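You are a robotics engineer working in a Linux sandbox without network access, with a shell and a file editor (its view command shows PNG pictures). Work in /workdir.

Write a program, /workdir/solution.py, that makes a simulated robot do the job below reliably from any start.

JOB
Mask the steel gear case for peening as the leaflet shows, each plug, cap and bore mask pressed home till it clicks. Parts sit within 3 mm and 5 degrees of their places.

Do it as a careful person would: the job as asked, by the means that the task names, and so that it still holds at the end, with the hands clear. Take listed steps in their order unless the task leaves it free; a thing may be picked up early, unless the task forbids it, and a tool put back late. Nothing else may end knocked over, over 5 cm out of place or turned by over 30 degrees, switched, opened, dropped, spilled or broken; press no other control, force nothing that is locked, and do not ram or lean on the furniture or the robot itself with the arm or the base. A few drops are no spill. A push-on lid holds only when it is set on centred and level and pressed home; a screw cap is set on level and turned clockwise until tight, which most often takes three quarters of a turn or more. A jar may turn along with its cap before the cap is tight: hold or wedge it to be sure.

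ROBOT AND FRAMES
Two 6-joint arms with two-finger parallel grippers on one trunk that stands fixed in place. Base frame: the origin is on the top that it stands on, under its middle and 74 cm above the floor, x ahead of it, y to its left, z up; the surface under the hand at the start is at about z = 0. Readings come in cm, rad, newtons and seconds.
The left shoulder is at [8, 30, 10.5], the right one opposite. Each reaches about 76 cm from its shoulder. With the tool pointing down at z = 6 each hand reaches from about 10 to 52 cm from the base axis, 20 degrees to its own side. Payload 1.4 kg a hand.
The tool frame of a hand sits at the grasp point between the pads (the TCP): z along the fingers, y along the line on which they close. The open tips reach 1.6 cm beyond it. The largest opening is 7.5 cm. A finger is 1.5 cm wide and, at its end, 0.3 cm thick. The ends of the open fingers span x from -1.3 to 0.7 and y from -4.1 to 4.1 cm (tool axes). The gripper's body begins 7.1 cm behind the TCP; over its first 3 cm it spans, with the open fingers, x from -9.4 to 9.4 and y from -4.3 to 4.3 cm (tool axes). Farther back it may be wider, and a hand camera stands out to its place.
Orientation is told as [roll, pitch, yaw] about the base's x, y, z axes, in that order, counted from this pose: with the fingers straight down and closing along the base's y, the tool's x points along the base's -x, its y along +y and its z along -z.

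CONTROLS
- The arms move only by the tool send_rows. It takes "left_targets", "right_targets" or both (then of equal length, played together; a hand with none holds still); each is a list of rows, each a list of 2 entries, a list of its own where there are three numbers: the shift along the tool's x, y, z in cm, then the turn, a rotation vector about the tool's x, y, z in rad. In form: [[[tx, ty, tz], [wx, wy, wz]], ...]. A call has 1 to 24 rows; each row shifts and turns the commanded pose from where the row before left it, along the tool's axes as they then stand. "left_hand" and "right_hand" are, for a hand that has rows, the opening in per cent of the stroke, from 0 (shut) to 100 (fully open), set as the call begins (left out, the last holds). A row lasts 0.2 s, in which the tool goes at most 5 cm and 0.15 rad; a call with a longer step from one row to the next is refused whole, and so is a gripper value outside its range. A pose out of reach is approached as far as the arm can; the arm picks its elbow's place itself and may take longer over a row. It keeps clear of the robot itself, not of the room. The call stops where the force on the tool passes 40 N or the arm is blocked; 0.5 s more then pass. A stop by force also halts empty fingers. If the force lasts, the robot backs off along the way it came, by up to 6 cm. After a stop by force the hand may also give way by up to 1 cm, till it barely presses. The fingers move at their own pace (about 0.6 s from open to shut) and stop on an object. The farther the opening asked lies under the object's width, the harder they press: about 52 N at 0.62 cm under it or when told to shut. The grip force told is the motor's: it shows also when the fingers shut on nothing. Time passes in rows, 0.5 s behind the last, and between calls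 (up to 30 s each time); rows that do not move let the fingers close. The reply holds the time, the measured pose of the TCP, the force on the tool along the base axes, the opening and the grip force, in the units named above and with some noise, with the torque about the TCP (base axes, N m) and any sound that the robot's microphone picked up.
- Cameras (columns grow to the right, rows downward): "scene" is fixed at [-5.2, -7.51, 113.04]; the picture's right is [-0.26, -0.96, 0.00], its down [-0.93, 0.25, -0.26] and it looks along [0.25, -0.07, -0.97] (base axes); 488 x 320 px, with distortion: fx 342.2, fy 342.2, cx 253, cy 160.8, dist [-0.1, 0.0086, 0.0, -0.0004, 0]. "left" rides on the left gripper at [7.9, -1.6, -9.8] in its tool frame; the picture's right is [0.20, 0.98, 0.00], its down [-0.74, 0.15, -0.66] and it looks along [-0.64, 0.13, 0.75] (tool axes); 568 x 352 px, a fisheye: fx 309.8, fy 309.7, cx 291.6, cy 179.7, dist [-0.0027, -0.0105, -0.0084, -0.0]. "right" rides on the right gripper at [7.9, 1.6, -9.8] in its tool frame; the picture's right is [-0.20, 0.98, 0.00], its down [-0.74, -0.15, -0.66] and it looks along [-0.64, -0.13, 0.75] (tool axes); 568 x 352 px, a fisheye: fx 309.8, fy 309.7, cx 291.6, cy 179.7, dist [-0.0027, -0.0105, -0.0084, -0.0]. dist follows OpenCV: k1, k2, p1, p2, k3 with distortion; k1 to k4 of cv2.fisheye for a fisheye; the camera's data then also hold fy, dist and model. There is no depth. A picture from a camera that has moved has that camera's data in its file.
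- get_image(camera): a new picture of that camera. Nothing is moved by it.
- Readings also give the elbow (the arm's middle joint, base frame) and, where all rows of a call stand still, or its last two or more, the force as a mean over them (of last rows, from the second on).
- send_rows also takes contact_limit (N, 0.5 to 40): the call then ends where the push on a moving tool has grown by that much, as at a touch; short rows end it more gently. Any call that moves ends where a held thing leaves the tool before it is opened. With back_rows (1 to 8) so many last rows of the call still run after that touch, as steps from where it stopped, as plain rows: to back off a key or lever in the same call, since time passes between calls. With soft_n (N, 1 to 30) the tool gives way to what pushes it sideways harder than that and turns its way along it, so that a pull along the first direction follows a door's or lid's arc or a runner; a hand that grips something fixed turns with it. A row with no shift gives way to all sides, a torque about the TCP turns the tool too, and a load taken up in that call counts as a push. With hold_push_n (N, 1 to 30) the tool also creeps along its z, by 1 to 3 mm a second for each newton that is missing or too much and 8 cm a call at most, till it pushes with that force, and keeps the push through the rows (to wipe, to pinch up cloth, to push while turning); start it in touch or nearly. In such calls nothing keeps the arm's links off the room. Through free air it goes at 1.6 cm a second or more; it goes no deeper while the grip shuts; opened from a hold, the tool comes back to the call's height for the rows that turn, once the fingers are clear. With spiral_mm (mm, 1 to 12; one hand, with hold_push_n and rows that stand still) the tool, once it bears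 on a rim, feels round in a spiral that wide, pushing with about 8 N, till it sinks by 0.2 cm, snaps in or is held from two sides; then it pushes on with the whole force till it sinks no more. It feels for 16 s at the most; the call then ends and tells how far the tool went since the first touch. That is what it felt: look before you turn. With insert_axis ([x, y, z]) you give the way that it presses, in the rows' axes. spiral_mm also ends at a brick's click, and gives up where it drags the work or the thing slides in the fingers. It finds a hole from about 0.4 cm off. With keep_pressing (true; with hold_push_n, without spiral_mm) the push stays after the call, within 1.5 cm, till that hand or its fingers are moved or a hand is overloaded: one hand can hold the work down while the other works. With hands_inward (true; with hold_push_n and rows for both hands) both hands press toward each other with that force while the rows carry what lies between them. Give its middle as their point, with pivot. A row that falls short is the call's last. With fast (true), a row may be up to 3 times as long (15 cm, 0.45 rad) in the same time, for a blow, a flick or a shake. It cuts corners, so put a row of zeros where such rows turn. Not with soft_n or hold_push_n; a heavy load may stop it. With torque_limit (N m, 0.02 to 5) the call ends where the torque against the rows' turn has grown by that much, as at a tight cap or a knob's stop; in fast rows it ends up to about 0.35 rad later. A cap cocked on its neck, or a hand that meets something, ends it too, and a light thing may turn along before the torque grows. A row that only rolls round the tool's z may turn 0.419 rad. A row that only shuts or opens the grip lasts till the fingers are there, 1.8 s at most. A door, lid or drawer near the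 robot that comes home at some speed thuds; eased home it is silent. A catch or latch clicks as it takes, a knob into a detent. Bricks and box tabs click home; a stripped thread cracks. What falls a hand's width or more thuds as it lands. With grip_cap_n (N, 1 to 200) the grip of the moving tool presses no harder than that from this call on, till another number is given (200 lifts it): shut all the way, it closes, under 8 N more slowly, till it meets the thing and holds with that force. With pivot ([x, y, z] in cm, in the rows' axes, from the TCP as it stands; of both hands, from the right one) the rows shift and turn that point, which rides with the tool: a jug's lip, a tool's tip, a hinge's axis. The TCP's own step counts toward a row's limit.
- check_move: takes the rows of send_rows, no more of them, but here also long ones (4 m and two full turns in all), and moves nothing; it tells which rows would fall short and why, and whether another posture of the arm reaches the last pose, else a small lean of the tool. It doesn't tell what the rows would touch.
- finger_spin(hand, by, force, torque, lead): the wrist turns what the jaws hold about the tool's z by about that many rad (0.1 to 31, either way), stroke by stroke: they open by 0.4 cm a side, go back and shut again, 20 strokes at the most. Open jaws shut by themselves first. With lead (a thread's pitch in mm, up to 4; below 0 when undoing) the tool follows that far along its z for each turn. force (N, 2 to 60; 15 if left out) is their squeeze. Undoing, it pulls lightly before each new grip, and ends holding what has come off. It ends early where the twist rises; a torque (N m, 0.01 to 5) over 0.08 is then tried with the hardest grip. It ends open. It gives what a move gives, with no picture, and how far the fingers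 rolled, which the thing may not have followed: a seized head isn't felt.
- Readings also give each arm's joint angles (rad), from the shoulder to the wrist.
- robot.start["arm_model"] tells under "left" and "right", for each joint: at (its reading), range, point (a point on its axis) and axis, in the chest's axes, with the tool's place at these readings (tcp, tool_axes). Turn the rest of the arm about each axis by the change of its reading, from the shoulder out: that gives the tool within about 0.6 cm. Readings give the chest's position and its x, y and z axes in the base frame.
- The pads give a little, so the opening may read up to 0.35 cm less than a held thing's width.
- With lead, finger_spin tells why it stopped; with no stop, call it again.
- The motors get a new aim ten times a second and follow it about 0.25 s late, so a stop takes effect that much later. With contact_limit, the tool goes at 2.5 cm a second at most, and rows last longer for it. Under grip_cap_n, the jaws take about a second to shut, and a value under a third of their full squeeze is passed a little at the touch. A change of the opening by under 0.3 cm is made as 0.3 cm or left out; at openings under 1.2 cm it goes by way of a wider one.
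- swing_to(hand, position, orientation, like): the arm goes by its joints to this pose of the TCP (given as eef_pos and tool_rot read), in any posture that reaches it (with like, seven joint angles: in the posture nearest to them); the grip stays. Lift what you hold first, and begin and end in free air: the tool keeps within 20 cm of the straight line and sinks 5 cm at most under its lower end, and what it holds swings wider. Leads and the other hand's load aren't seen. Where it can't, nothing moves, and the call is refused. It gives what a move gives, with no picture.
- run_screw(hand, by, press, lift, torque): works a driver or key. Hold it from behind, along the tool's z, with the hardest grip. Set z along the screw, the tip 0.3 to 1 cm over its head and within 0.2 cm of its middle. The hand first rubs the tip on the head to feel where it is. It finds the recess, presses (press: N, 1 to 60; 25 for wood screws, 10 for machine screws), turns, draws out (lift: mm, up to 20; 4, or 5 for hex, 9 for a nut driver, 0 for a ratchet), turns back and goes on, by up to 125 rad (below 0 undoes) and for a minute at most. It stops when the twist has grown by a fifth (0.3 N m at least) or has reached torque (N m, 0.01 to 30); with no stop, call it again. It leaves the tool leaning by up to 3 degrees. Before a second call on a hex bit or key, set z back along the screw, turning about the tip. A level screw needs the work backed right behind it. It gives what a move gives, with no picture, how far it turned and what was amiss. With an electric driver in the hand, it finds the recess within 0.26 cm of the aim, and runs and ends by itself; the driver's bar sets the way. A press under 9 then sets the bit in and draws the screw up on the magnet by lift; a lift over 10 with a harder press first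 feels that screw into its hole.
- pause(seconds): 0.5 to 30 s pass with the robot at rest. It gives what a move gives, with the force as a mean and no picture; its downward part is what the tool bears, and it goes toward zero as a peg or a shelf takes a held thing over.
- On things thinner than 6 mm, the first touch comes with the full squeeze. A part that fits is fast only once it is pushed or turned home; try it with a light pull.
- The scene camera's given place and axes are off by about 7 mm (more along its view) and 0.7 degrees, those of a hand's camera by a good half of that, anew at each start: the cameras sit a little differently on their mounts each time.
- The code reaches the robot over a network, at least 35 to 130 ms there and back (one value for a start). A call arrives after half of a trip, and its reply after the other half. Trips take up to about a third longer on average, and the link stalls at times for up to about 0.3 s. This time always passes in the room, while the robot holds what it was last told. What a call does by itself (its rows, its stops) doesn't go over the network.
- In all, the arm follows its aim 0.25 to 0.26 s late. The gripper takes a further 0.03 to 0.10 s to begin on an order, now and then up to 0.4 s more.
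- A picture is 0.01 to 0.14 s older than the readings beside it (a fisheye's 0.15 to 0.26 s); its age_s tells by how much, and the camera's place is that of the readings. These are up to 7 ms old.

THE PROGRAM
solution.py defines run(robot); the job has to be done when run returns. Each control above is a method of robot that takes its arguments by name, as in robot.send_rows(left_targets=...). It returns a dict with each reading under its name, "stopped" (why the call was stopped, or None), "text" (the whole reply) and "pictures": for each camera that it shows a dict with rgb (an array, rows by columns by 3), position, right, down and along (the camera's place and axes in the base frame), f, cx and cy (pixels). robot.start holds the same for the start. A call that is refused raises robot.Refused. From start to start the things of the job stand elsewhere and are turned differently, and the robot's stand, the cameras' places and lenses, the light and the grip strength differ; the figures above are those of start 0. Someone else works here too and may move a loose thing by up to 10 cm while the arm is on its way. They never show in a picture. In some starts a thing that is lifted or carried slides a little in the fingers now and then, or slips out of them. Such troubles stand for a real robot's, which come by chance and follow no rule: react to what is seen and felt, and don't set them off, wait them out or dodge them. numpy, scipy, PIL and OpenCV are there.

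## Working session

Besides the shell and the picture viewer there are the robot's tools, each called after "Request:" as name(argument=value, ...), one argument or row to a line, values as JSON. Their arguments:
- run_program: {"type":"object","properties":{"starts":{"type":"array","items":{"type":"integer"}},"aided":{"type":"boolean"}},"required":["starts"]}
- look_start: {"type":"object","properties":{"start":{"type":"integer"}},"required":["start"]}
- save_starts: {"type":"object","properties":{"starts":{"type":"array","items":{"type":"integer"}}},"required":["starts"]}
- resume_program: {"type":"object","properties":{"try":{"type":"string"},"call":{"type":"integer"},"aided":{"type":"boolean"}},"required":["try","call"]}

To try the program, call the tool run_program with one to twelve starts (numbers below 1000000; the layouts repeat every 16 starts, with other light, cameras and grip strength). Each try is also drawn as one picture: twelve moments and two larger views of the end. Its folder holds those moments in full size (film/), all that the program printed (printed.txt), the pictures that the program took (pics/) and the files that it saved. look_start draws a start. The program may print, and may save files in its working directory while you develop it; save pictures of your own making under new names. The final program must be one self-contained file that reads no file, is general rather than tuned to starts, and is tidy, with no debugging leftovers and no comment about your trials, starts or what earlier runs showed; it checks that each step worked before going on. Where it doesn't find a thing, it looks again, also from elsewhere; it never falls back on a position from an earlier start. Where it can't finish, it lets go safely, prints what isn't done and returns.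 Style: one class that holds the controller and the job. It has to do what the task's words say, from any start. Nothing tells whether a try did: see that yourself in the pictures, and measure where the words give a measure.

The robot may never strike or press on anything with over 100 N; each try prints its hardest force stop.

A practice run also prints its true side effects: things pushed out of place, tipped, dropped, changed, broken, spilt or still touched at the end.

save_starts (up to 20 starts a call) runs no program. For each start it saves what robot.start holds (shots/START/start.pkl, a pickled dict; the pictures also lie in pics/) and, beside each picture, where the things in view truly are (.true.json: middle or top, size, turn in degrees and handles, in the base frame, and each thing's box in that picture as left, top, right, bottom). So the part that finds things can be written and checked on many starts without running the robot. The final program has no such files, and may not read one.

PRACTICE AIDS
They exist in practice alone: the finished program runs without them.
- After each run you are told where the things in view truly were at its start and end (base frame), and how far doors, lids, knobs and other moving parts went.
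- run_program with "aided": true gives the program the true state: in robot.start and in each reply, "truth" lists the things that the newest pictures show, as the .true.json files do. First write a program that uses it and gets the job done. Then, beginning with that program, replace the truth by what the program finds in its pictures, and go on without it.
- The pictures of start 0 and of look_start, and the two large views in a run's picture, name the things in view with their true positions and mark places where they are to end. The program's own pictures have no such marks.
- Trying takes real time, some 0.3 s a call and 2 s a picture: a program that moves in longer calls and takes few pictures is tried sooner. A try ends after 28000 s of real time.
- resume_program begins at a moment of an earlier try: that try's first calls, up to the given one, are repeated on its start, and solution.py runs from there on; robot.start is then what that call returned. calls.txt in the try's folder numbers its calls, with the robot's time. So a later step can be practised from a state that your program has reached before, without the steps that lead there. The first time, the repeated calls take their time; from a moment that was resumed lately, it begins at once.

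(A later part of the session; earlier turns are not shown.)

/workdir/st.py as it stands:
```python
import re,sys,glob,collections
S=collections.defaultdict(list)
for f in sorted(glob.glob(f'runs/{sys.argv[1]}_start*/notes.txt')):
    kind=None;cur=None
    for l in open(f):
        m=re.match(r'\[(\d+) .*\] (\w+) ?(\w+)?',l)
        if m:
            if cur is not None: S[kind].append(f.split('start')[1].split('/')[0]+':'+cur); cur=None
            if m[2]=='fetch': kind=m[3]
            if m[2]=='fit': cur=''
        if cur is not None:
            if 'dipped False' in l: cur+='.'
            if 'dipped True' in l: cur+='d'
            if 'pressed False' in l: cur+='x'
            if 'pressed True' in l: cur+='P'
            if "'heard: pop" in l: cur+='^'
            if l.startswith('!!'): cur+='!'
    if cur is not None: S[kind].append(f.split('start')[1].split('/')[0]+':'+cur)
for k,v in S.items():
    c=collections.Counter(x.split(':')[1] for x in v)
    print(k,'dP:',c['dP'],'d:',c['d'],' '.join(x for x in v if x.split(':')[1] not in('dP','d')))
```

```bash
cd /workdir && for n in 7 10; do echo == $n; grep "^case" tmp/m$n/notes.txt | head -1 | cut -c1-40; grep -A400 -m2 "blue cap slipped" tmp/m$n/notes.txt | grep "^\[\|^!!\|track\|plan" | grep -v "back_off\|fetch" | sed -n 1,75p | cut -c1-150; done
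```

```text
== 7
case [ 32.5  -26.99   0.  ] [('blue', [2
!! the blue cap slipped out of the right hand
[1027 t=1061 real=32] examine ('blue', array([18.23,  4.41,  0.68]))
   track 1032 blue 0.15 share 1.00 hits 63 sq 1.00 moved [ 0.02 -0.01  0.06] turn 3 mid [18.22  4.38  0.74] tilt 88
   track 1032 blue 0.15 share 0.80 hits 49 sq 1.00 moved [ 0.    0.01 -0.09] turn 2 mid [18.29  4.39  1.28] tilt 48
   track 1032 blue 0.15 share 0.85 hits 52 sq 1.00 moved [ 0.01  0.01 -0.11] turn 4 mid [18.25  4.31  1.18] tilt 128
   track 1032 blue 0.15 share 0.20 hits 8 sq 1.00 moved [ 0.06 -0.13 -0.01] turn 1 mid [18.43  4.24  1.29] tilt 179
   track 1032 blue 0.1 share 1.00 hits 63 sq 1.00 moved [0.01 0.01 0.05] turn 0 mid [18.22  4.4   0.73] tilt 90
[1032 t=1065 real=32] pick ('blue', array([18.22,  4.4 ,  0.73]))
   plan right move 2.26 z [ 0.  0. -1.] asks 2 foot [-1.3   0.    0.94] axis [ 1.   -0.   -0.01]
   track 1040 blue 0.15 share 1.00 hits 72 sq 1.00 moved [-0.06 -0.05  0.04] turn 1 mid [18.16  4.35  0.77] tilt 90
   track 1040 blue 0.1 share 1.00 hits 72 sq 1.00 moved [-0.02 -0.03  0.06] turn 0 mid [18.16  4.36  0.74] tilt 90
   plan right move 2.26 z [ 0.  0. -1.] asks 2 foot [-1.3   0.    0.93] axis [ 1. -0.  0.]
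[1046 t=1075 real=33] put_down right
[1052 t=1080 real=33] pick ('blue', array([18.  ,  8.  ,  0.68]))
   plan left pass 2.26 z [ 0.  0. -1.] asks 2 foot [-0.27  0.    0.94] axis [ 1. -0. -0.]
   track 1061 blue 0.15 share 1.00 hits 75 sq 1.00 moved [-0.03 -0.09  0.11] turn 6 mid [17.97  7.91  0.79] tilt 87
   track 1061 blue 0.1 share 1.00 hits 76 sq 1.00 moved [-0.03  0.02  0.07] turn 0 mid [17.99  7.9   0.75] tilt 90
   plan left pass 2.26 z [ 0.  0. -1.] asks 2 foot [-0.27 -0.    0.94] axis [ 1. -0. -0.]
[1067 t=1092 real=33] pass_on left
   track 1070 blue 0.03 share 1.00 hits 65 sq 1.00 moved [ 0.02 -0.02  0.  ] turn 0 mid [29.78 10.63  6.8 ] tilt 55
   track 1076 blue 0.25 share 1.00 hits 48 sq 1.00 moved [-0.19 -0.11  0.02] turn 0 mid [29.59 10.52  6.82] tilt 56
[1081 t=1106 real=33] fit right
   track 1085 blue 0.03 share 0.98 hits 45 sq 1.00 moved [-0.01  0.03 -0.02] turn 1 mid [ 26.08 -15.96   7.78] tilt 1
   track 1090 blue 0.03 share 0.93 hits 43 sq 1.00 moved [-0.    0.05  0.  ] turn 1 mid [ 26.12 -15.94   6.73] tilt 1
   track 1098 blue 0.15 share 1.00 hits 64 sq 1.00 moved [-0.04  0.05  0.16] turn 3 mid [ 26.05 -15.94   4.46] tilt 3
[1098 t=1132 real=34] examine ('blue', array([ 26.75, -57.9 ,   0.68]))
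   track 1103 blue 0.15 share 0.96 hits 67 sq 1.00 moved [-0.01  0.01  0.17] turn 1 mid [ 26.72 -57.06   2.45] tilt 91
   track 1103 blue 0.15 share 0.77 hits 54 sq 1.00 moved [ 0.01 -0.   -0.08] turn 6 mid [ 26.79 -56.98   2.8 ] tilt 125
   track 1103 blue 0.15 share 0.66 hits 46 sq 1.00 moved [-0.03 -0.02 -0.06] turn 5 mid [ 26.68 -57.05   2.91] tilt 53
   track 1103 blue 0.15 share 0.62 hits 40 sq 1.00 moved [-0.05  0.03  0.17] turn 8 mid [ 26.64 -57.15   1.54] tilt 56
   track 1103 blue 0.1 share 0.96 hits 67 sq 1.00 moved [0.01 0.01 0.12] turn 0 mid [ 26.72 -57.06   2.4 ] tilt 90
[1103 t=1136 real=34] pick ('blue', array([ 26.72, -57.06,   2.4 ]))
   plan right move 2.26 z [ 0.  0. -1.] asks 2 foot [-1.3  -0.    0.94] axis [ 1. -0. -0.]
   track 1110 blue 0.15 share 0.99 hits 71 sq 1.00 moved [0.06 0.01 0.02] turn 1 mid [ 26.78 -57.05   2.42] tilt 89
   track 1110 blue 0.1 share 0.99 hits 71 sq 1.00 moved [0.04 0.02 0.08] turn 0 mid [ 26.75 -57.06   2.36] tilt 90
   plan right move 2.26 z [ 0.  0. -1.] asks 2 foot [-1.3  -0.    0.93] axis [1. 0. 0.]
[1116 t=1145 real=34] put_down right
[1124 t=1153 real=35] pick ('blue', array([20.  , 10.  ,  0.68]))
   plan left pass 2.26 z [ 0.  0. -1.] asks 2 foot [-0.27 -0.    0.94] axis [1. 0. 0.]
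   track 1132 blue 0.15 share 1.00 hits 76 sq 1.00 moved [-0.06  0.09  0.1 ] turn 1 mid [19.94 10.09  0.78] tilt 91
   track 1132 blue 0.1 share 1.00 hits 76 sq 1.00 moved [-0.02 -0.03  0.08] turn 0 mid [19.94 10.1   0.76] tilt 90
   plan left pass 2.26 z [ 0.  0. -1.] asks 2 foot [-0.27  0.    0.94] axis [ 1. -0.  0.]
[1138 t=1163 real=35] pass_on left
   track 1141 blue 0.03 share 1.00 hits 65 sq 1.00 moved [ 0.01 -0.02  0.  ] turn 0 mid [34.48 10.71  6.84] tilt 56
   track 1148 blue 0.25 share 1.00 hits 48 sq 1.00 moved [-0.09 -0.04 -0.09] turn 0 mid [34.4  10.67  6.75] tilt 56
[1153 t=1178 real=35] fit right
   track 1158 blue 0.03 share 1.00 hits 45 sq 1.00 moved [-0.    0.02 -0.  ] turn 0 mid [ 26.09 -37.97   7.8 ] tilt 0
   track 1163 blue 0.03 share 0.91 hits 41 sq 1.00 moved [-0.01  0.02 -0.  ] turn 0 mid [ 26.23 -38.04   7.26] tilt 2
   track 1171 blue 0.15 share 0.94 hits 60 sq 1.00 moved [-0.01 -0.03  0.14] turn 3 mid [ 26.08 -38.02   4.44] tilt 3
[1171 t=1206 real=36] examine ('blue', array([ 26.02, -38.09,   0.8 ]))
   track 1177 blue 0.15 share 1.00 hits 39 sq 1.00 moved [-0.01 -0.    0.05] turn 1 mid [ 24.24 -40.62   1.35] tilt 1
   track 1177 blue 0.15 share 1.00 hits 39 sq 1.00 moved [-0.01 -0.    0.02] turn 0 mid [ 24.25 -40.62   1.32] tilt 180
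   track 1177 blue 0.15 share 0.84 hits 32 sq 1.00 moved [ 0.06  0.02 -0.13] turn 3 mid [ 24.45 -40.6    2.67] tilt 3
   track 1177 blue 0.15 share 0.72 hits 28 sq 1.00 moved [-0.03 -0.01 -0.11] turn 3 mid [ 24.37 -40.63   2.69] tilt 177
   track 1177 blue 0.1 share 1.00 hits 39 sq 1.00 moved [0.   0.   0.03] turn 0 mid [ 24.24 -40.62   1.33] tilt 0
[1177 t=1211 real=36] pick ('blue', array([ 24.24, -40.62,   1.33]))
   plan right fit 2.66 z [ 0.11  0.19 -0.98] asks 2 foot [ 0.42 -0.02  2.5 ] axis [-0.21  0.01 -0.98]
   track 1183 blue 0.15 share 0.98 hits 64 sq 1.00 moved [-0.01 -0.02  0.02] turn 1 mid [ 24.23 -40.64   1.35] tilt 1
   track 1183 blue 0.1 share 0.98 hits 64 sq 1.00 moved [-0.01 -0.02  0.03] turn 0 mid [ 24.24 -40.63   1.33] tilt 0
   plan right fit 2.66 z [ 0.11  0.19 -0.98] asks 2 foot [0.46 0.   2.5 ] axis [-0.23 -0.   -0.97]
[1189 t=1219 real=37] fit right
   track 1192 blue 0.03 share 0.00 hits 0 sq 0.99 moved [ 0.  0. -0.] turn 0 mid [ 38.89 -37.99   7.8 ] tilt 0
   track 1192 blue 0.15 share 0.00 hits 0 sq 0.99 moved [ 0.  0. -0.] turn 0 mid [ 38.89 -37.99   7.8 ] tilt 0
   track 1192 blue 0.15 share 0.00 hits 0 sq 0.99 moved [ 0. -0.  0.] turn 0 mid [ 38.96 -37.93   7.41] tilt 0
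   track 1192 blue 0.15 share 0.00 hits 0 sq 0.99 moved [0. 0. 0.] turn 0 mid [ 39.03 -37.88   7.02] tilt 0
   track 1192 blue 0.15 share 0.00 hits 0 sq 0.99 moved [ 0.  0. -0.] turn 0 mid [ 38.89 -37.99   7.8 ] tilt 0
   track 1192 blue 0.15 share 0.00 hits 0 sq 0.99 moved [ 0.  0. -0.] turn 0 mid [ 38.84 -38.03   7.72] tilt 17
   track 1192 blue 0.15 share 0.00 hits 0 sq 0.99 moved [ 0. -0.  0.] turn 0 mid [ 38.95 -37.94   7.85] tilt 17
!! the blue cap does not lie in the fingers as it should
[1193 t=1222 real=37] fit right
   track 1196 blue 0.03 share 0.00 hits 0 sq 0.99 moved [ 0. -0.  0.] turn 0 mid [ 38.89 -37.99   7.8 ] tilt 0
   track 1196 blue 0.15 share 0.00 hits 0 sq 0.99 moved [ 0. -0.  0.] turn 0 mid [ 38.89 -37.99   7.8 ] tilt 0
   track 1196 blue 0.15 share 0.00 hits 0 sq 0.99 moved [ 0. -0.  0.] turn 0 mid [ 38.93 -37.91   7.41] tilt 0
   track 1196 blue 0.15 share 0.00 hits 0 sq 0.99 moved [ 0. -0. -0.] turn 0 mid [ 38.98 -37.83   7.02] tilt 0
   track 1196 blue 0.15 share 0.00 hits 0 sq 0.99 moved [ 0. -0. -0.] turn 0 mid [ 38.89 -37.99   7.8 ] tilt 0
== 10
case [32.46  3.61  0.  ] [('blue', [34.0
!! the blue cap slipped out of the right hand
[1192 t=1124 real=45] examine ('blue', array([42.61, 32.57,  0.68]))
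   track 1197 blue 0.15 share 1.00 hits 63 sq 1.00 moved [-0.    0.02  0.1 ] turn 2 mid [42.66 32.49  0.78] tilt 92
   track 1197 blue 0.15 share 0.89 hits 54 sq 1.00 moved [-0.01  0.02 -0.05] turn 6 mid [42.69 32.56  1.31] tilt 53
   track 1197 blue 0.15 share 0.92 hits 56 sq 1.00 moved [-0.    0.02 -0.07] turn 8 mid [42.73 32.47  1.21] tilt 125
   track 1197 blue 0.15 share 0.38 hits 17 sq 1.00 moved [-0.04 -0.    0.01] turn 11 mid [42.67 32.6   1.31] tilt 11
   track 1197 blue 0.1 share 1.00 hits 63 sq 1.00 moved [0.   0.01 0.09] turn 1 mid [42.66 32.49  0.77] tilt 91
[1197 t=1127 real=45] pick ('blue', array([42.66, 32.49,  0.77]))
   plan left pass 2.26 z [ 0.06 -0.11 -0.99] asks 2 foot [-0.26  0.    0.93] axis [ 0.99 -0.    0.13]
   track 1202 blue 0.15 share 1.00 hits 75 sq 1.00 moved [ 0.05 -0.03  0.04] turn 1 mid [42.71 32.46  0.8 ] tilt 90
   track 1202 blue 0.1 share 1.00 hits 75 sq 1.00 moved [ 0.02 -0.02  0.08] turn 0 mid [42.7  32.47  0.76] tilt 90
   plan left pass 2.26 z [ 0.06 -0.11 -0.99] asks 2 foot [-0.26  0.    0.96] axis [ 0.99 -0.    0.12]
[1208 t=1134 real=46] pass_on left
!! the blue cap slipped out of the left hand
[1209 t=1135 real=46] examine ('blue', array([22.79, 31.13,  0.68]))
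   track 1215 blue 0.15 share 1.00 hits 64 sq 1.00 moved [-0.   -0.02  0.08] turn 4 mid [22.73 31.22  0.76] tilt 91
   track 1215 blue 0.15 share 0.92 hits 56 sq 1.00 moved [ 0.   -0.   -0.09] turn 10 mid [22.74 31.25  1.2 ] tilt 123
   track 1215 blue 0.15 share 0.92 hits 56 sq 1.00 moved [ 0.01 -0.01 -0.05] turn 7 mid [22.69 31.18  1.32] tilt 54
   track 1215 blue 0.15 share 0.63 hits 43 sq 1.00 moved [-0.03 -0.08 -0.22] turn 3 mid [22.55 30.99  2.06] tilt 93
   track 1215 blue 0.1 share 1.00 hits 63 sq 1.00 moved [-0.01 -0.01  0.05] turn 0 mid [22.73 31.22  0.73] tilt 90
[1215 t=1140 real=46] pick ('blue', array([22.73, 31.22,  0.73]))
   plan left pass 2.26 z [ 0.07  0.1  -0.99] asks 2 foot [-0.26  0.    0.94] axis [0.99 0.   0.13]
   track 1221 blue 0.15 share 1.00 hits 75 sq 1.00 moved [0.03 0.01 0.03] turn 1 mid [22.76 31.23  0.76] tilt 90
   track 1221 blue 0.1 share 1.00 hits 75 sq 1.00 moved [0.   0.02 0.05] turn 0 mid [22.76 31.23  0.73] tilt 90
   plan left pass 2.26 z [ 0.07  0.1  -0.99] asks 2 foot [-0.26 -0.    0.96] axis [ 0.99 -0.    0.12]
[1227 t=1148 real=46] pass_on left
   track 1232 blue 0.03 share 1.00 hits 63 sq 1.00 moved [ 0.01 -0.01  0.01] turn 0 mid [16.75 10.49 10.13] tilt 45
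   track 1238 blue 0.25 share 1.00 hits 52 sq 1.00 moved [ 0.07 -0.17 -0.  ] turn 0 mid [16.82 10.32 10.12] tilt 46
[1244 t=1165 real=47] fit right
   track 1248 blue 0.03 share 1.00 hits 46 sq 1.00 moved [-0.02  0.03 -0.  ] turn 0 mid [38.85 -7.35  7.8 ] tilt 0
   track 1253 blue 0.03 share 1.00 hits 46 sq 1.00 moved [-0.02  0.03 -0.  ] turn 0 mid [38.9  -7.33  6.8 ] tilt 1
   track 1261 blue 0.15 share 1.00 hits 65 sq 1.00 moved [-0.04 -0.01  0.11] turn 2 mid [38.83 -7.39  4.41] tilt 2
[1261 t=1191 real=47] examine ('blue', array([ 30.18, -34.08,   0.68]))
   track 1266 blue 0.15 share 1.00 hits 64 sq 1.00 moved [-0.    0.02  0.13] turn 3 mid [ 30.18 -34.06   0.81] tilt 89
   track 1266 blue 0.15 share 0.81 hits 50 sq 1.00 moved [ 0.01 -0.   -0.07] turn 5 mid [ 30.26 -34.01   1.21] tilt 127
   track 1266 blue 0.15 share 0.84 hits 51 sq 1.00 moved [-0.01  0.   -0.05] turn 3 mid [ 30.15 -34.     1.32] tilt 51
   track 1266 blue 0.15 share 0.33 hits 14 sq 1.00 moved [-0.04 -0.06 -0.03] turn 10 mid [ 30.08 -34.     1.27] tilt 170
   track 1266 blue 0.1 share 1.00 hits 64 sq 1.00 moved [-0.01  0.01  0.09] turn 0 mid [ 30.18 -34.07   0.77] tilt 90
[1266 t=1195 real=47] pick ('blue', array([ 30.18, -34.07,   0.77]))
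   plan right move 2.26 z [ 0.  0. -1.] asks 2 foot [1.3  0.   0.94] axis [-1.  0. -0.]
   track 1272 blue 0.15 share 1.00 hits 72 sq 1.00 moved [-0.08  0.01  0.09] turn 2 mid [ 30.1  -34.06   0.86] tilt 92
   track 1272 blue 0.1 share 1.00 hits 72 sq 1.00 moved [-0.05  0.    0.08] turn 0 mid [ 30.14 -34.06   0.76] tilt 90
   plan right move 2.26 z [ 0.  0. -1.] asks 2 foot [1.3  0.   0.94] axis [-1. -0. -0.]
[1278 t=1202 real=48] put_down right
[1284 t=1207 real=48] pick ('blue', array([ 32.  , -44.  ,   0.68]))
   plan right pass 2.26 z [ 0.  0. -1.] asks 2 foot [-0.27  0.    0.94] axis [ 1. -0. -0.]
   track 1290 blue 0.15 share 1.00 hits 75 sq 1.00 moved [0.02 0.09 0.14] turn 4 mid [ 32.02 -43.91   0.82] tilt 88
   track 1290 blue 0.1 share 1.00 hits 75 sq 1.00 moved [0.03 0.03 0.09] turn 0 mid [ 32.   -43.93   0.77] tilt 90
   plan right pass 2.26 z [ 0.  0. -1.] asks 2 foot [-0.27  0.    0.94] axis [ 1.  0. -0.]
[1296 t=1215 real=48] pass_on right
   track 1299 blue 0.03 share 1.00 hits 65 sq 1.00 moved [0.02 0.02 0.  ] turn 0 mid [ 24.78 -10.62  10.22] tilt 38
   track 1304 blue 0.25 share 0.98 hits 49 sq 1.00 moved [-0.13  0.09  0.02] turn 0 mid [ 24.65 -10.53  10.25] tilt 39
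[1309 t=1227 real=49] fit left
   track 1313 blue 0.03 share 1.00 hits 45 sq 1.00 moved [-0.03 -0.   -0.01] turn 0 mid [38.84 14.62  7.79] tilt 0
   track 1318 blue 0.03 share 1.00 hits 46 sq 1.00 moved [-0.03 -0.01 -0.01] turn 1 mid [38.9  14.6   6.82] tilt 2
!! the blue cap slipped out of the left hand
[1323 t=1252 real=49] examine ('blue', array([35. , -0. ,  0.8]))
   track 1330 blue 0.15 share 0.49 hits 28 sq 1.00 moved [-0.12 -0.49 -0.02] turn 10 mid [32.38  0.75  0.66] tilt 88
   track 1330 blue 0.15 share 0.48 hits 29 sq 1.00 moved [-0.15 -0.51 -0.08] turn 10 mid [32.35  0.61  2.1 ] tilt 87
   track 1330 blue 0.15 share 0.46 hits 25 sq 1.00 moved [-0.17 -0.51 -0.03] turn 4 mid [32.27  0.67  1.25] tilt 128
   track 1330 blue 0.15 share 0.43 hits 24 sq 1.00 moved [-0.18 -0.51 -0.04] turn 12 mid [32.32  0.68  1.33] tilt 53
!! no blue cap where one seemed to be
[1335 t=1262 real=49] examine ('blue', array([17. , 12. ,  0.8]))
   track 1340 blue 0.15 share 1.00 hits 63 sq 1.00 moved [ 0.01 -0.02  0.1 ] turn 6 mid [16.73 14.21  0.78] tilt 85
   track 1340 blue 0.15 share 0.87 hits 52 sq 1.00 moved [ 0.01  0.03 -0.07] turn 3 mid [16.77 14.12  1.22] tilt 129
   track 1340 blue 0.15 share 0.83 hits 50 sq 1.00 moved [-0.02 -0.   -0.06] turn 1 mid [16.82 14.17  1.3 ] tilt 48
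   track 1340 blue 0.15 share 0.20 hits 8 sq 1.00 moved [ 0.02 -0.11 -0.03] turn 5 mid [16.91 14.02  1.27] tilt 175
   track 1340 blue 0.1 share 1.00 hits 62 sq 1.00 moved [0.04 0.03 0.07] turn 1 mid [16.76 14.25  0.75] tilt 90
[1340 t=1265 real=49] pick ('blue', array([16.76, 14.25,  0.75]))
   plan left pass 2.26 z [ 0.  0. -1.] asks 2 foot [-0.27  0.    0.94] axis [1. 0. 0.]
   track 1347 blue 0.15 share 1.00 hits 75 sq 1.00 moved [0.02 0.07 0.02] turn 1 mid [16.78 14.32  0.76] tilt 91
   track 1347 blue 0.1 share 1.00 hits 75 sq 1.00 moved [0.01 0.03 0.06] turn 0 mid [16.78 14.31  0.74] tilt 90
   plan left pass 2.26 z [ 0.  0. -1.] asks 2 foot [-0.27  0.    0.93] axis [1. 0. 0.]
[1353 t=1274 real=50] pass_on left
   track 1357 blue 0.03 share 1.00 hits 63 sq 1.00 moved [ 0.   -0.02  0.  ] turn 0 mid [29.47  4.71  9.84] tilt 56
```

Request:
run_program(
  starts=[64,67,69,71,74,75,76,77],
)

```text
start 64: the program ran to its end; ended at 1824 s after 1412 calls; force stops 0; side effects: none; picture: runs/020_start64/film.png
truly, at the start (base frame, cm): large bore mask middle [20.2, 15.2, 1.7], turned 52.0 degrees; small bore mask middle [19.4, -69.8, 1.7], turned 122.0 degrees; red masking plug middle [29.0, 7.9, 0.7], turned -28.0 degrees; red masking plug middle [34.7, -70.1, 0.7], turned -59.0 degrees; red masking plug middle [29.1, -68.5, 0.7], turned 136.0 degrees; red masking plug middle [6.7, -47.2, 0.7], turned -110.0 degrees; yellow masking plug middle [42.0, 9.7, 1.0], turned 150.0 degrees; yellow masking plug middle [48.5, -5.5, 1.0], turned -69.0 degrees; yellow masking plug middle [49.6, -62.6, 1.0], turned 26.0 degrees; yellow masking plug middle [46.0, -55.3, 1.0], turned -66.0 degrees; blue masking cap middle [37.5, -1.1, 2.3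], turned 14.0 degrees; blue masking cap middle [39.4, 15.1, 0.7], turned 53.0 degrees; blue masking cap middle [25.7, -60.0, 0.7], turned -14.0 degrees; white masking cap middle [31.2, 22.2, 0.9], turned 157.0 degrees; white masking cap middle [33.2, -61.8, 0.9], turned -83.0 degrees; steel gear case middle [32.5, -26.0, 2.5], turned -90.0 degrees
truly, at the end (base frame, cm): large bore mask middle [32.5, -21.5, 3.8], turned 41.0 degrees; small bore mask middle [32.5, -31.4, 3.8], turned -79.0 degrees; red masking plug middle [38.9, -32.6, 3.4], turned 105.0 degrees; red masking plug middle [26.1, -19.4, 3.4], turned 103.0 degrees; red masking plug middle [38.9, -19.4, 3.4], turned -163.0 degrees; red masking plug middle [26.1, -32.6, 3.4], turned -106.0 degrees; red masking plug middle [38.9, -23.8, 3.4], turned -177.0 degrees; red masking plug middle [26.1, -28.2, 3.4], turned -71.0 degrees; yellow masking plug middle [30.4, -37.6, 3.4], turned 74.0 degrees; yellow masking plug middle [34.6, -14.4, 3.4], turned 76.0 degrees; yellow masking plug middle [26.1, -23.8, 3.4], turned 74.0 degrees; yellow masking plug middle [38.9, -28.2, 3.4], turned 75.0 degrees; blue masking cap middle [26.1, -37.0, 4.3], turned -74.0 degrees; blue masking cap middle [38.9, -37.0, 4.3], turned -31.0 degrees; blue masking cap middle [38.9, -15.0, 4.3], turned -127.0 degrees; white masking cap middle [34.6, -37.6, 3.9], turned -48.0 degrees
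Trouble: the right hand shut on nothing.
Trouble: the right hand caught the red plug askew.
The case is masked.

start 67: the program ran to its end; ended at 1692 s after 1380 calls; force stops 1, the hardest at 40 N; side effects: none; picture: runs/020_start67/film.png
truly, at the start (base frame, cm): large bore mask middle [24.5, 15.0, 1.7], turned -6.0 degrees; small bore mask middle [38.5, -44.6, 1.7], turned -90.0 degrees; red masking plug middle [45.4, 8.3, 0.7], turned 92.0 degrees; red masking plug middle [42.5, 19.2, 0.7], turned 21.0 degrees; red masking plug middle [27.8, -64.4, 0.7], turned -84.0 degrees; red masking plug middle [34.7, -50.8, 0.7], turned 151.0 degrees; red masking plug middle [45.5, -51.9, 0.7], turned 142.0 degrees; yellow masking plug middle [43.3, -8.6, 1.0], turned 133.0 degrees; yellow masking plug middle [26.7, 23.0, 1.0], turned -160.0 degrees; yellow masking plug middle [16.3, -19.8, 1.0], turned 76.0 degrees; yellow masking plug middle [46.6, -65.3, 1.0], turned -9.0 degrees; blue masking cap middle [35.2, -9.2, 0.6], turned 179.0 degrees; blue masking cap middle [43.3, 0.9, 0.7], turned -13.0 degrees; blue masking cap middle [16.7, -52.3, 0.6], turned 175.0 degrees; blue masking cap middle [44.3, -24.0, 0.7], turned -141.0 degrees; white masking cap middle [20.0, 4.8, 0.9], turned -54.0 degrees
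truly, at the end (base frame, cm): large bore mask middle [32.5, -21.5, 3.8], turned -116.0 degrees; small bore mask middle [32.5, -31.4, 3.8], turned 28.0 degrees; red masking plug middle [38.9, -23.8, 3.4], turned 25.0 degrees; red masking plug middle [26.1, -19.4, 3.4], turned 75.0 degrees; red masking plug middle [26.1, -28.2, 3.4], turned 106.0 degrees; red masking plug middle [38.9, -32.6, 3.4], turned 113.0 degrees; red masking plug middle [38.9, -19.4, 3.4], turned -5.0 degrees; red masking plug middle [26.1, -32.6, 3.4], turned 72.0 degrees; yellow masking plug middle [30.4, -37.6, 3.4], turned -105.0 degrees; yellow masking plug middle [38.9, -28.2, 3.4], turned 134.0 degrees; yellow masking plug middle [26.1, -23.8, 3.4], turned -104.0 degrees; yellow masking plug middle [34.6, -14.4, 3.4], turned -74.0 degrees; blue masking cap middle [38.9, -37.0, 4.3], turned -73.0 degrees; blue masking cap middle [26.1, -15.0, 4.3], turned 66.0 degrees; blue masking cap middle [26.1, -37.0, 4.3], turned -23.0 degrees; blue masking cap middle [38.9, -15.0, 4.3], turned 65.0 degrees
The case is masked.

start 69: the program ran to its end; ended at 2063 s after 1507 calls; force stops 1, the hardest at 41 N; side effects: none; picture: runs/020_start69/film.png
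truly, at the start (base frame, cm): large bore mask middle [31.5, 15.4, 1.7], turned 94.0 degrees; small bore mask middle [35.0, -75.9, 1.7], turned -180.0 degrees; red masking plug middle [41.1, 9.3, 0.7], turned -76.0 degrees; red masking plug middle [10.4, 7.6, 0.7], turned -175.0 degrees; red masking plug middle [14.7, 13.4, 0.7], turned -179.0 degrees; red masking plug middle [16.0, -55.9, 0.7], turned 126.0 degrees; red masking plug middle [45.9, -48.3, 0.7], turned -57.0 degrees; red masking plug middle [12.1, -43.7, 0.7], turned 68.0 degrees; yellow masking plug middle [39.6, -8.5, 1.0], turned -84.0 degrees; yellow masking plug middle [11.8, -7.7, 1.0], turned 126.0 degrees; yellow masking plug middle [45.3, -38.0, 1.0], turned -36.0 degrees; yellow masking plug middle [28.6, -61.4, 1.0], turned -101.0 degrees; blue masking cap middle [37.9, -0.5, 0.6], turned -50.0 degrees; blue masking cap middle [28.1, 22.7, 0.7], turned -47.0 degrees; blue masking cap middle [26.2, -67.1, 0.7], turned 0.0 degrees; blue masking cap middle [31.9, -45.4, 2.2], turned 57.0 degrees
truly, at the end (base frame, cm): large bore mask middle [32.5, -21.5, 3.8], turned 75.0 degrees; small bore mask middle [32.5, -31.4, 3.8], turned -116.0 degrees; red masking plug middle [38.9, -19.4, 3.4], turned 15.0 degrees; red masking plug middle [38.9, -23.8, 3.4], turned -154.0 degrees; red masking plug middle [26.1, -32.6, 3.4], turned 74.0 degrees; red masking plug middle [26.1, -28.2, 3.4], turned -103.0 degrees; red masking plug middle [26.1, -19.4, 3.4], turned 75.0 degrees; red masking plug middle [38.9, -32.6, 3.4], turned 112.0 degrees; yellow masking plug middle [26.1, -23.8, 3.4], turned 75.0 degrees; yellow masking plug middle [34.6, -14.4, 3.4], turned 78.0 degrees; yellow masking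 plug middle [38.9, -28.2, 3.4], turned 124.0 degrees; yellow masking plug middle [30.4, -37.6, 3.4], turned 74.0 degrees; blue masking cap middle [26.1, -15.0, 4.3], turned -76.0 degrees; blue masking cap middle [38.9, -15.0, 4.3], turned -124.0 degrees; blue masking cap middle [26.1, -37.0, 4.3], turned 67.0 degrees; blue masking cap middle [38.9, -37.0, 4.3], turned 151.0 degrees
Trouble: the white cap does not go into its seat.
The case is masked.

start 71: the program ran to its end; ended at 1593 s after 1346 calls; force stops 0; side effects: none; picture: runs/020_start71/film.png
truly, at the start (base frame, cm): large bore mask middle [39.4, 21.6, 1.7], turned 128.0 degrees; small bore mask middle [44.5, -65.4, 1.7], turned 80.0 degrees; red masking plug middle [47.5, 3.0, 0.7], turned 145.0 degrees; red masking plug middle [18.2, -29.6, 0.7], turned 25.0 degrees; red masking plug middle [9.4, -4.2, 0.7], turned 164.0 degrees; red masking plug middle [42.4, -60.0, 0.7], turned -117.0 degrees; red masking plug middle [45.7, -53.2, 0.7], turned -49.0 degrees; red masking plug middle [46.6, -43.4, 0.7], turned -7.0 degrees; yellow masking plug middle [13.7, -17.3, 1.0], turned -26.0 degrees; yellow masking plug middle [48.1, -16.7, 1.0], turned 164.0 degrees; yellow masking plug middle [18.2, -41.7, 1.0], turned 29.0 degrees; yellow masking plug middle [37.2, -69.6, 1.0], turned -118.0 degrees; blue masking cap middle [27.6, -9.9, 0.7], turned 85.0 degrees; blue masking cap middle [18.2, 4.4, 0.7], turned 4.0 degrees; blue masking cap middle [26.7, -57.1, 2.3], turned 170.0 degrees; blue masking cap middle [40.1, -43.4, 0.7], turned -169.0 degrees
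truly, at the end (base frame, cm): large bore mask middle [32.5, -21.5, 3.8], turned -42.0 degrees; small bore mask middle [32.5, -31.4, 3.8], turned 130.0 degrees; red masking plug middle [38.9, -32.6, 3.4], turned -65.0 degrees; red masking plug middle [26.1, -19.4, 3.4], turned 75.0 degrees; red masking plug middle [26.1, -32.6, 3.4], turned 45.0 degrees; red masking plug middle [38.9, -23.8, 3.4], turned -47.0 degrees; red masking plug middle [26.1, -28.2, 3.4], turned 43.0 degrees; red masking plug middle [38.9, -19.4, 3.4], turned -156.0 degrees; yellow masking plug middle [34.6, -14.4, 3.4], turned 105.0 degrees; yellow masking plug middle [38.9, -28.2, 3.4], turned 126.0 degrees; yellow masking plug middle [26.1, -23.8, 3.4], turned 75.0 degrees; yellow masking plug middle [30.4, -37.6, 3.4], turned -104.0 degrees; blue masking cap middle [26.1, -37.0, 4.3], turned 134.0 degrees; blue masking cap middle [38.9, -37.0, 4.3], turned -28.0 degrees; blue masking cap middle [26.1, -15.0, 4.3], turned 106.0 degrees; blue masking cap middle [38.9, -15.0, 4.3], turned -132.0 degrees
Trouble: the red plug slipped out of the left hand.
The case is masked.

start 74: the program ran to its end; ended at 1819 s after 1295 calls; force stops 0; side effects: none; picture: runs/020_start74/film.png
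truly, at the start (base frame, cm): large bore mask middle [35.0, 49.8, 1.7], turned 68.0 degrees; small bore mask middle [7.7, -9.5, 1.7], turned -92.0 degrees; red masking plug middle [41.6, 23.9, 0.7], turned 118.0 degrees; red masking plug middle [18.8, 19.7, 0.7], turned 176.0 degrees; red masking plug middle [50.1, 29.3, 0.7], turned -133.0 degrees; red masking plug middle [43.8, -17.0, 0.7], turned -76.0 degrees; red masking plug middle [39.0, -30.6, 0.7], turned -154.0 degrees; red masking plug middle [19.4, 10.0, 0.7], turned 159.0 degrees; yellow masking plug middle [31.4, 40.4, 1.0], turned -138.0 degrees; yellow masking plug middle [13.3, 8.3, 1.0], turned -149.0 degrees; yellow masking plug middle [14.2, -23.4, 1.0], turned -79.0 degrees; yellow masking plug middle [43.7, -27.1, 1.0], turned 130.0 degrees; blue masking cap middle [42.7, 32.5, 0.7], turned -171.0 degrees; blue masking cap middle [22.8, 31.2, 0.7], turned -50.0 degrees; blue masking cap middle [30.2, -34.1, 0.7], turned 31.0 degrees; blue masking cap middle [34.3, -35.8, 0.7], turned -165.0 degrees
truly, at the end (base frame, cm): large bore mask middle [32.5, 8.5, 3.8], turned 132.0 degrees; small bore mask middle [32.5, -1.4, 3.8], turned -142.0 degrees; red masking plug middle [26.1, 10.6, 3.4], turned 105.0 degrees; red masking plug middle [26.1, -2.6, 3.4], turned 74.0 degrees; red masking plug middle [38.9, -2.6, 3.4], turned -62.0 degrees; red masking plug middle [38.9, 10.6, 3.4], turned 175.0 degrees; red masking plug middle [38.9, 6.2, 3.4], turned 73.0 degrees; red masking plug middle [26.1, 1.8, 3.4], turned -106.0 degrees; yellow masking plug middle [26.1, 6.2, 3.4], turned 93.0 degrees; yellow masking plug middle [34.6, 15.6, 3.4], turned 4.0 degrees; yellow masking plug middle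 [30.4, -7.6, 3.4], turned 83.0 degrees; yellow masking plug middle [38.9, 1.8, 3.4], turned 165.0 degrees; blue masking cap middle [26.1, -7.0, 4.3], turned -65.0 degrees; blue masking cap middle [38.9, -7.0, 4.3], turned 45.0 degrees; blue masking cap middle [38.9, 15.0, 4.3], turned 158.0 degrees; blue masking cap middle [26.1, 15.0, 4.3], turned -112.0 degrees
Trouble: lost sight of a yellow plug.
Trouble: lost sight of a white cap.
Trouble: no white cap where one seemed to be.
The case is masked.

start 75: the program ran to its end; ended at 2484 s after 1711 calls; force stops 14, the hardest at 43 N; side effects: none; picture: runs/020_start75/film.png
truly, at the start (base frame, cm): large bore mask middle [11.3, 48.0, 1.7], turned -39.0 degrees; small bore mask middle [11.1, -12.7, 1.7], turned 114.0 degrees; red masking plug middle [43.9, 24.5, 0.7], turned 28.0 degrees; red masking plug middle [16.8, 29.5, 0.7], turned 107.0 degrees; red masking plug middle [29.9, 55.4, 0.7], turned 153.0 degrees; red masking plug middle [16.8, -1.8, 0.7], turned 171.0 degrees; red masking plug middle [44.8, -15.3, 0.7], turned -119.0 degrees; red masking plug middle [49.6, -1.8, 0.7], turned 31.0 degrees; yellow masking plug middle [47.8, 17.7, 1.0], turned 76.0 degrees; yellow masking plug middle [49.0, 43.8, 1.0], turned 122.0 degrees; yellow masking plug middle [12.4, 5.7, 1.0], turned -102.0 degrees; yellow masking plug middle [48.4, 5.5, 1.0], turned 44.0 degrees; blue masking cap middle [17.9, 18.7, 0.7], turned 138.0 degrees; blue masking cap middle [34.3, 31.3, 0.6], turned -89.0 degrees; blue masking cap middle [39.2, -24.8, 0.7], turned -34.0 degrees; blue masking cap middle [37.8, -28.7, 0.7], turned 129.0 degrees
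truly, at the end (base frame, cm): large bore mask middle [32.5, 18.5, 3.8], turned 142.0 degrees; small bore mask middle [32.5, 8.6, 3.8], turned 165.0 degrees; red masking plug middle [38.9, 16.2, 3.4], turned 143.0 degrees; red masking plug middle [38.9, 7.4, 3.4], turned -112.0 degrees; red masking plug middle [26.1, 11.8, 3.4], turned -106.0 degrees; red masking plug middle [26.1, 7.4, 3.4], turned 85.0 degrees; red masking plug middle [26.1, 20.6, 3.4], turned -124.0 degrees; red masking plug middle [38.9, 20.6, 3.4], turned 120.0 degrees; yellow masking plug middle [38.9, 11.8, 3.4], turned -83.0 degrees; yellow masking plug middle [34.6, 25.6, 3.4], turned -162.0 degrees; yellow masking plug middle [26.1, 16.2, 3.4], turned -104.0 degrees; yellow masking plug middle [30.4, 2.4, 3.4], turned 75.0 degrees; blue masking cap middle [26.1, 3.0, 4.3], turned -22.0 degrees; blue masking cap middle [26.1, 25.0, 4.3], turned -112.0 degrees; blue masking cap middle [38.9, 3.0, 4.3], turned -68.0 degrees; white masking cap middle [30.4, 25.6, 3.9], turned -23.0 degrees
Trouble: the white cap does not go into its seat.
Trouble: lost sight of a white cap.
Trouble: no white cap where one seemed to be.
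The case is masked.

start 76: the program ran to its end; ended at 1776 s after 1495 calls; force stops 0; side effects: none; picture: runs/020_start76/film.png
truly, at the start (base frame, cm): large bore mask middle [34.2, 26.6, 1.7], turned -39.0 degrees; small bore mask middle [17.0, -24.2, 1.7], turned -15.0 degrees; red masking plug middle [14.1, -17.8, 0.7], turned -102.0 degrees; red masking plug middle [31.8, 16.7, 0.7], turned 47.0 degrees; red masking plug middle [45.0, -5.9, 0.7], turned -78.0 degrees; red masking plug middle [18.8, -11.1, 0.7], turned -21.0 degrees; red masking plug middle [40.8, -65.2, 0.7], turned -82.0 degrees; red masking plug middle [16.1, -46.2, 0.7], turned 168.0 degrees; yellow masking plug middle [43.6, 0.5, 1.0], turned -115.0 degrees; yellow masking plug middle [44.8, -13.3, 1.0], turned -15.0 degrees; yellow masking plug middle [45.0, -18.1, 1.0], turned 159.0 degrees; yellow masking plug middle [44.9, -53.4, 1.0], turned -176.0 degrees; blue masking cap middle [22.2, 8.8, 0.7], turned 176.0 degrees; blue masking cap middle [23.0, 2.2, 0.7], turned -114.0 degrees; blue masking cap middle [30.2, -60.4, 0.7], turned 111.0 degrees; blue masking cap middle [39.9, -47.7, 0.7], turned 40.0 degrees
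truly, at the end (base frame, cm): large bore mask middle [32.5, -16.5, 3.8], turned 135.0 degrees; small bore mask middle [32.5, -26.4, 3.8], turned -124.0 degrees; red masking plug middle [26.1, -23.2, 3.4], turned 105.0 degrees; red masking plug middle [26.1, -14.4, 3.4], turned -105.0 degrees; red masking plug middle [38.9, -27.6, 3.4], turned 102.0 degrees; red masking plug middle [38.9, -14.4, 3.4], turned -155.0 degrees; red masking plug middle [38.9, -18.8, 3.4], turned -162.0 degrees; red masking plug middle [26.1, -27.6, 3.4], turned -105.0 degrees; yellow masking plug middle [38.9, -23.2, 3.4], turned -84.0 degrees; yellow masking plug middle [34.6, -9.4, 3.4], turned 25.0 degrees; yellow masking plug middle [30.4, -32.6, 3.4], turned 166.0 degrees; yellow masking plug middle [26.1, -18.8, 3.4], turned -107.0 degrees; blue masking cap middle [26.1, -32.0, 4.3], turned 67.0 degrees; blue masking cap middle [26.1, -10.0, 4.3], turned -89.0 degrees; blue masking cap middle [38.9, -32.0, 4.3], turned -71.0 degrees; white masking cap middle [30.4, -9.4, 3.9], turned -65.0 degrees
Trouble: the yellow plug slipped out of the right hand.
Trouble: the fingers do not get down to a blue cap.
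The case is masked.

start 77: the program ran to its end; ended at 1673 s after 1286 calls; force stops 0; side effects: none; picture: runs/020_start77/film.png
truly, at the start (base frame, cm): large bore mask middle [40.4, 4.2, 1.7], turned -98.0 degrees; small bore mask middle [37.7, -62.5, 1.7], turned 167.0 degrees; red masking plug middle [37.2, 25.5, 0.8], turned 63.0 degrees; red masking plug middle [37.9, 18.6, 0.7], turned -16.0 degrees; red masking plug middle [17.6, -12.3, 0.7], turned 112.0 degrees; red masking plug middle [52.1, -40.4, 0.7], turned -129.0 degrees; red masking plug middle [45.3, -43.2, 0.7], turned 7.0 degrees; red masking plug middle [20.4, -19.8, 0.7], turned -89.0 degrees; yellow masking plug middle [46.3, 16.0, 1.0], turned -55.0 degrees; yellow masking plug middle [31.8, 8.2, 1.0], turned 170.0 degrees; yellow masking plug middle [14.0, -34.2, 1.0], turned -87.0 degrees; yellow masking plug middle [18.1, -40.3, 1.0], turned -138.0 degrees; blue masking cap middle [21.1, 13.7, 2.3], turned -143.0 degrees; blue masking cap middle [28.9, 25.0, 0.7], turned -10.0 degrees; blue masking cap middle [40.0, -54.2, 0.7], turned -103.0 degrees; blue masking cap middle [38.7, -47.0, 0.6], turned -2.0 degrees
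truly, at the end (base frame, cm): large bore mask middle [32.5, -11.5, 3.8], turned -127.0 degrees; small bore mask middle [32.5, -21.4, 3.8], turned -104.0 degrees; red masking plug middle [26.1, -22.6, 3.4], turned 75.0 degrees; red masking plug middle [38.9, -9.4, 3.4], turned 44.0 degrees; red masking plug middle [38.9, -13.8, 3.4], turned 77.0 degrees; red masking plug middle [38.9, -22.6, 3.4], turned 108.0 degrees; red masking plug middle [26.1, -18.2, 3.4], turned 75.0 degrees; red masking plug middle [26.1, -9.4, 3.4], turned -175.0 degrees; yellow masking plug middle [38.9, -18.2, 3.4], turned 73.0 degrees; yellow masking plug middle [30.4, -27.6, 3.4], turned 98.0 degrees; yellow masking plug middle [26.1, -13.8, 3.4], turned 75.0 degrees; yellow masking plug middle [34.6, -4.4, 3.4], turned 54.0 degrees; blue masking cap middle [26.1, -27.0, 4.3], turned 109.0 degrees; blue masking cap middle [38.9, -27.0, 4.3], turned 114.0 degrees; blue masking cap middle [26.1, -5.0, 4.3], turned -152.0 degrees; blue masking cap middle [38.9, -5.0, 4.3], turned 118.0 degrees
Trouble: the fingers do not get down to a red plug.
Trouble: lost sight of a blue cap.
Trouble: no blue cap where one seemed to be.
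Trouble: the blue cap is held the wrong way round.
The case is masked.
```

```bash
cd /workdir; python3 st.py 020 | cut -c1-200; grep -n "^\[\|^!!\|pressed\|dipped\|reply\|seated\|evidence\|felt" runs/020_start75/notes.txt | sed -n '/examine (.white/,$p' | cut -c1-190 | head -150
```

```text
green dP: 8 d: 0 
orange dP: 8 d: 0 
red dP: 36 d: 9 67:.dP 69:.dP 75:.dP
yellow dP: 28 d: 2 69:.dP 74:.dP 76:!
blue dP: 21 d: 0 64:.dP 64:.dP 67:...dP 69:..dx..dP 71:.dP 74:.dP 74:.dP 74:.dP 75:.dP 76:.dP 77:dxdP
white dP: 16 d: 0 69:....dxdP^dP^! 75:dxdxdxdxdxdxdx! 75:dxdxdxdxdxdxdx!
900:[1262 t=1624 real=2578] examine ('white', array([40.07, 47.14,  1.6 ]))
905:   evidence 1.7 axis [-0.01  0.1   0.99]
907:[1268 t=1629 real=2585] pick ('white', array([40.22, 46.78,  0.85]))
910:   evidence 1.6 axis [-0.05  0.11  0.99]
915:[1281 t=1641 real=2601] fit left
944:   dipped True [ 0.31  0.04 -0.76] F [-0.7, 0.2, 7.4] 1.56
945:   reply 1311 send_rows stopped in row 2 (left hand): the force on the tool passed its limit at 42 N (the readings are from after the stop); the commanded pose is now the measured one ['
946:   pressed False calls 6 [-0.04  0.08 -1.51] F None [-1.1, 0.1, 4.9] 1.48
962:   dipped True [ 0.08  0.02 -0.7 ] F [-0.6, 0.8, 2.7] 1.52
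963:   reply 1334 send_rows stopped in row 2 (left hand): the force on the tool passed its limit at 42 N (the readings are from after the stop); the commanded pose is now the measured one ['
964:   pressed False calls 6 [-0.21  0.07 -1.24] F None [-1.3, -1.0, 4.5] 1.41
975:   dipped True [ 0.02  0.06 -0.64] F [-0.3, 0.7, 6.1] 1.46
976:   reply 1351 send_rows stopped in row 2 (left hand): the force on the tool passed its limit at 42 N (the readings are from after the stop); the commanded pose is now the measured one ['
977:   pressed False calls 6 [-0.26  0.05 -1.24] F None [-0.7, 0.6, 5.4] 1.41
990:   dipped True [ 0.1   0.05 -0.63] F [-0.1, 0.2, 4.6] 1.44
991:   reply 1372 send_rows stopped in row 2 (left hand): the force on the tool passed its limit at 43 N (the readings are from after the stop); the commanded pose is now the measured one ['
992:   pressed False calls 6 [-0.29  0.07 -1.26] F None [0.2, 0.0, 4.7] 1.41
1003:   dipped True [-0.1   0.02 -0.7 ] F [-2.9, 1.4, 6.3] 1.44
1004:   reply 1389 send_rows stopped in row 2 (left hand): the force on the tool passed its limit at 43 N (the readings are from after the stop); the commanded pose is now the measured one [
1005:   pressed False calls 6 [-0.27  0.05 -1.23] F None [-1.6, -0.2, 5.9] 1.39
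1016:   dipped True [ 0.    0.05 -0.66] F [-2.6, 1.2, 6.8] 1.44
1017:   reply 1407 send_rows stopped in row 2 (left hand): the force on the tool passed its limit at 42 N (the readings are from after the stop); the commanded pose is now the measured one [
1018:   pressed False calls 6 [-0.27  0.04 -1.25] F None [-1.2, 0.1, 2.9] 1.39
1031:   dipped True [ 0.13  0.04 -0.63] F [-0.7, 0.1, 9.1] 1.44
1032:   reply 1430 send_rows stopped in row 2 (left hand): the force on the tool passed its limit at 42 N (the readings are from after the stop); the commanded pose is now the measured one [
1033:   pressed False calls 6 [-0.24  0.09 -1.23] F None [-0.1, 1.1, 4.8] 1.39
1035:!! the white cap does not go into its seat
1036:[1433 t=1971 real=3236] back_off
1037:[1434 t=1972 real=3238] fit left
1053:   dipped True [-0.23  0.11 -1.15] F [0.2, -0.2, 3.0] 1.44
1054:   reply 1458 send_rows stopped in row 2 (left hand): the force on the tool passed its limit at 42 N (the readings are from after the stop); the commanded pose is now the measured one [
1055:   pressed False calls 6 [-0.29  0.03 -1.21] F None [-1.0, 1.1, 4.4] 1.39
1063:   dipped True [-0.28 -0.04 -1.06] F [1.3, 0.5, 1.6] 1.44
1064:   reply 1474 send_rows stopped in row 2 (left hand): the force on the tool passed its limit at 43 N (the readings are from after the stop); the commanded pose is now the measured one [
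1065:   pressed False calls 6 [-0.26  0.05 -1.22] F None [0.1, -0.5, 4.2] 1.39
1088:   dipped True [ 0.05 -0.01 -0.63] F [1.4, -0.4, 6.7] 1.44
1089:   reply 1504 send_rows stopped in row 2 (left hand): the force on the tool passed its limit at 43 N (the readings are from after the stop); the commanded pose is now the measured one [
1090:   pressed False calls 6 [-0.28  0.04 -1.22] F None [-1.2, -0.4, 3.4] 1.39
1098:   dipped True [ 0.17 -0.02 -0.59] F [0.7, 1.4, 7.2] 1.44
1099:   reply 1520 send_rows stopped in row 2 (left hand): the force on the tool passed its limit at 42 N (the readings are from after the stop); the commanded pose is now the measured one [
1100:   pressed False calls 6 [-0.28  0.02 -1.2 ] F None [-2.4, -0.3, 5.0] 1.39
1113:   dipped True [-0.21  0.07 -1.08] F [-0.4, 0.2, 1.7] 1.44
1114:   reply 1541 send_rows stopped in row 2 (left hand): the force on the tool passed its limit at 42 N (the readings are from after the stop); the commanded pose is now the measured one [
1115:   pressed False calls 6 [-0.23  0.03 -1.23] F None [-1.0, -0.8, 4.8] 1.39
1123:   dipped True [ 0.02  0.07 -0.58] F [-0.8, 0.6, 6.1] 1.44
1124:   reply 1558 send_rows stopped in row 2 (left hand): the force on the tool passed its limit at 42 N (the readings are from after the stop); the commanded pose is now the measured one [
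1125:   pressed False calls 6 [-0.28  0.08 -1.19] F None [-1.7, -0.3, 4.1] 1.39
1133:   dipped True [ 0.07  0.01 -0.59] F [-0.5, 0.8, 6.3] 1.44
1134:   reply 1575 send_rows stopped in row 2 (left hand): the force on the tool passed its limit at 42 N (the readings are from after the stop); the commanded pose is now the measured one [
1135:   pressed False calls 6 [-0.26  0.07 -1.21] F None [-0.1, -0.4, 4.7] 1.39
1137:!! the white cap does not go into its seat
1138:[1578 t=2279 real=3851] back_off
1139:[1579 t=2280 real=3854] put_down left
1140:[1586 t=2288 real=3866] fetch white
1141:[1586 t=2288 real=3866] pick ('white', array([16. ,  8. ,  0.9]))
1144:   evidence 2.0 axis [0.02 0.02 1.  ]
1149:[1598 t=2297 real=3879] fit left
1183:   dipped True [ 0.05 -0.02 -1.06] F [-0.9, 0.5, 3.3] 1.44
1184:   reply 1637 send_rows None ['heard: snap']
1185:   pressed True calls 2 [ 0.04 -0.01 -1.28] F [-1.15, 0.33, 15.16] [-1.5, 0.4, 18.2] 1.39
1187:   seated True 15 17
1188:[1642 t=2395 real=4023] fetch white
1189:[1642 t=2395 real=4023] examine ('white', array([ 34.36, -32.38,   1.6 ]))
1194:   evidence 0.1 axis [-0.29 -0.96 -0.03]
1196:[1648 t=2400 real=4029] pick ('white', array([ 34.33, -32.72,   0.79]))
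1199:!! lost sight of a white cap
1200:[1653 t=2403 real=4033] back_off
1201:[1654 t=2404 real=4034] fetch white
1202:[1654 t=2404 real=4034] examine ('white', array([54.57,  8.12,  1.6 ]))
1211:!! no white cap where one seemed to be
1212:[1663 t=2412 real=4045] back_off
1213:[1663 t=2412 real=4045] fetch white
1214:[1663 t=2412 real=4045] examine ('white', array([ 34.33, -32.72,   0.79]))
1219:   evidence 0.2 axis [0.01 0.03 1.  ]
1221:[1668 t=2417 real=4051] pick ('white', array([ 34.31, -32.52,   0.9 ]))
1228:   evidence 1.4 axis [0.01 0.01 1.  ]
1233:[1681 t=2428 real=4064] fit right
1254:   dipped True [-0.1  -0.07 -1.17] F [-2.7, -2.9, 1.2] 1.54
1255:   reply 1703 send_rows None ['heard: snap']
1256:   pressed True calls 2 [-0.16 -0.07 -1.42] F [2.3, 2.84, 11.0] [2.2, 2.9, 12.9] 1.5
1258:   seated True 14 18
```

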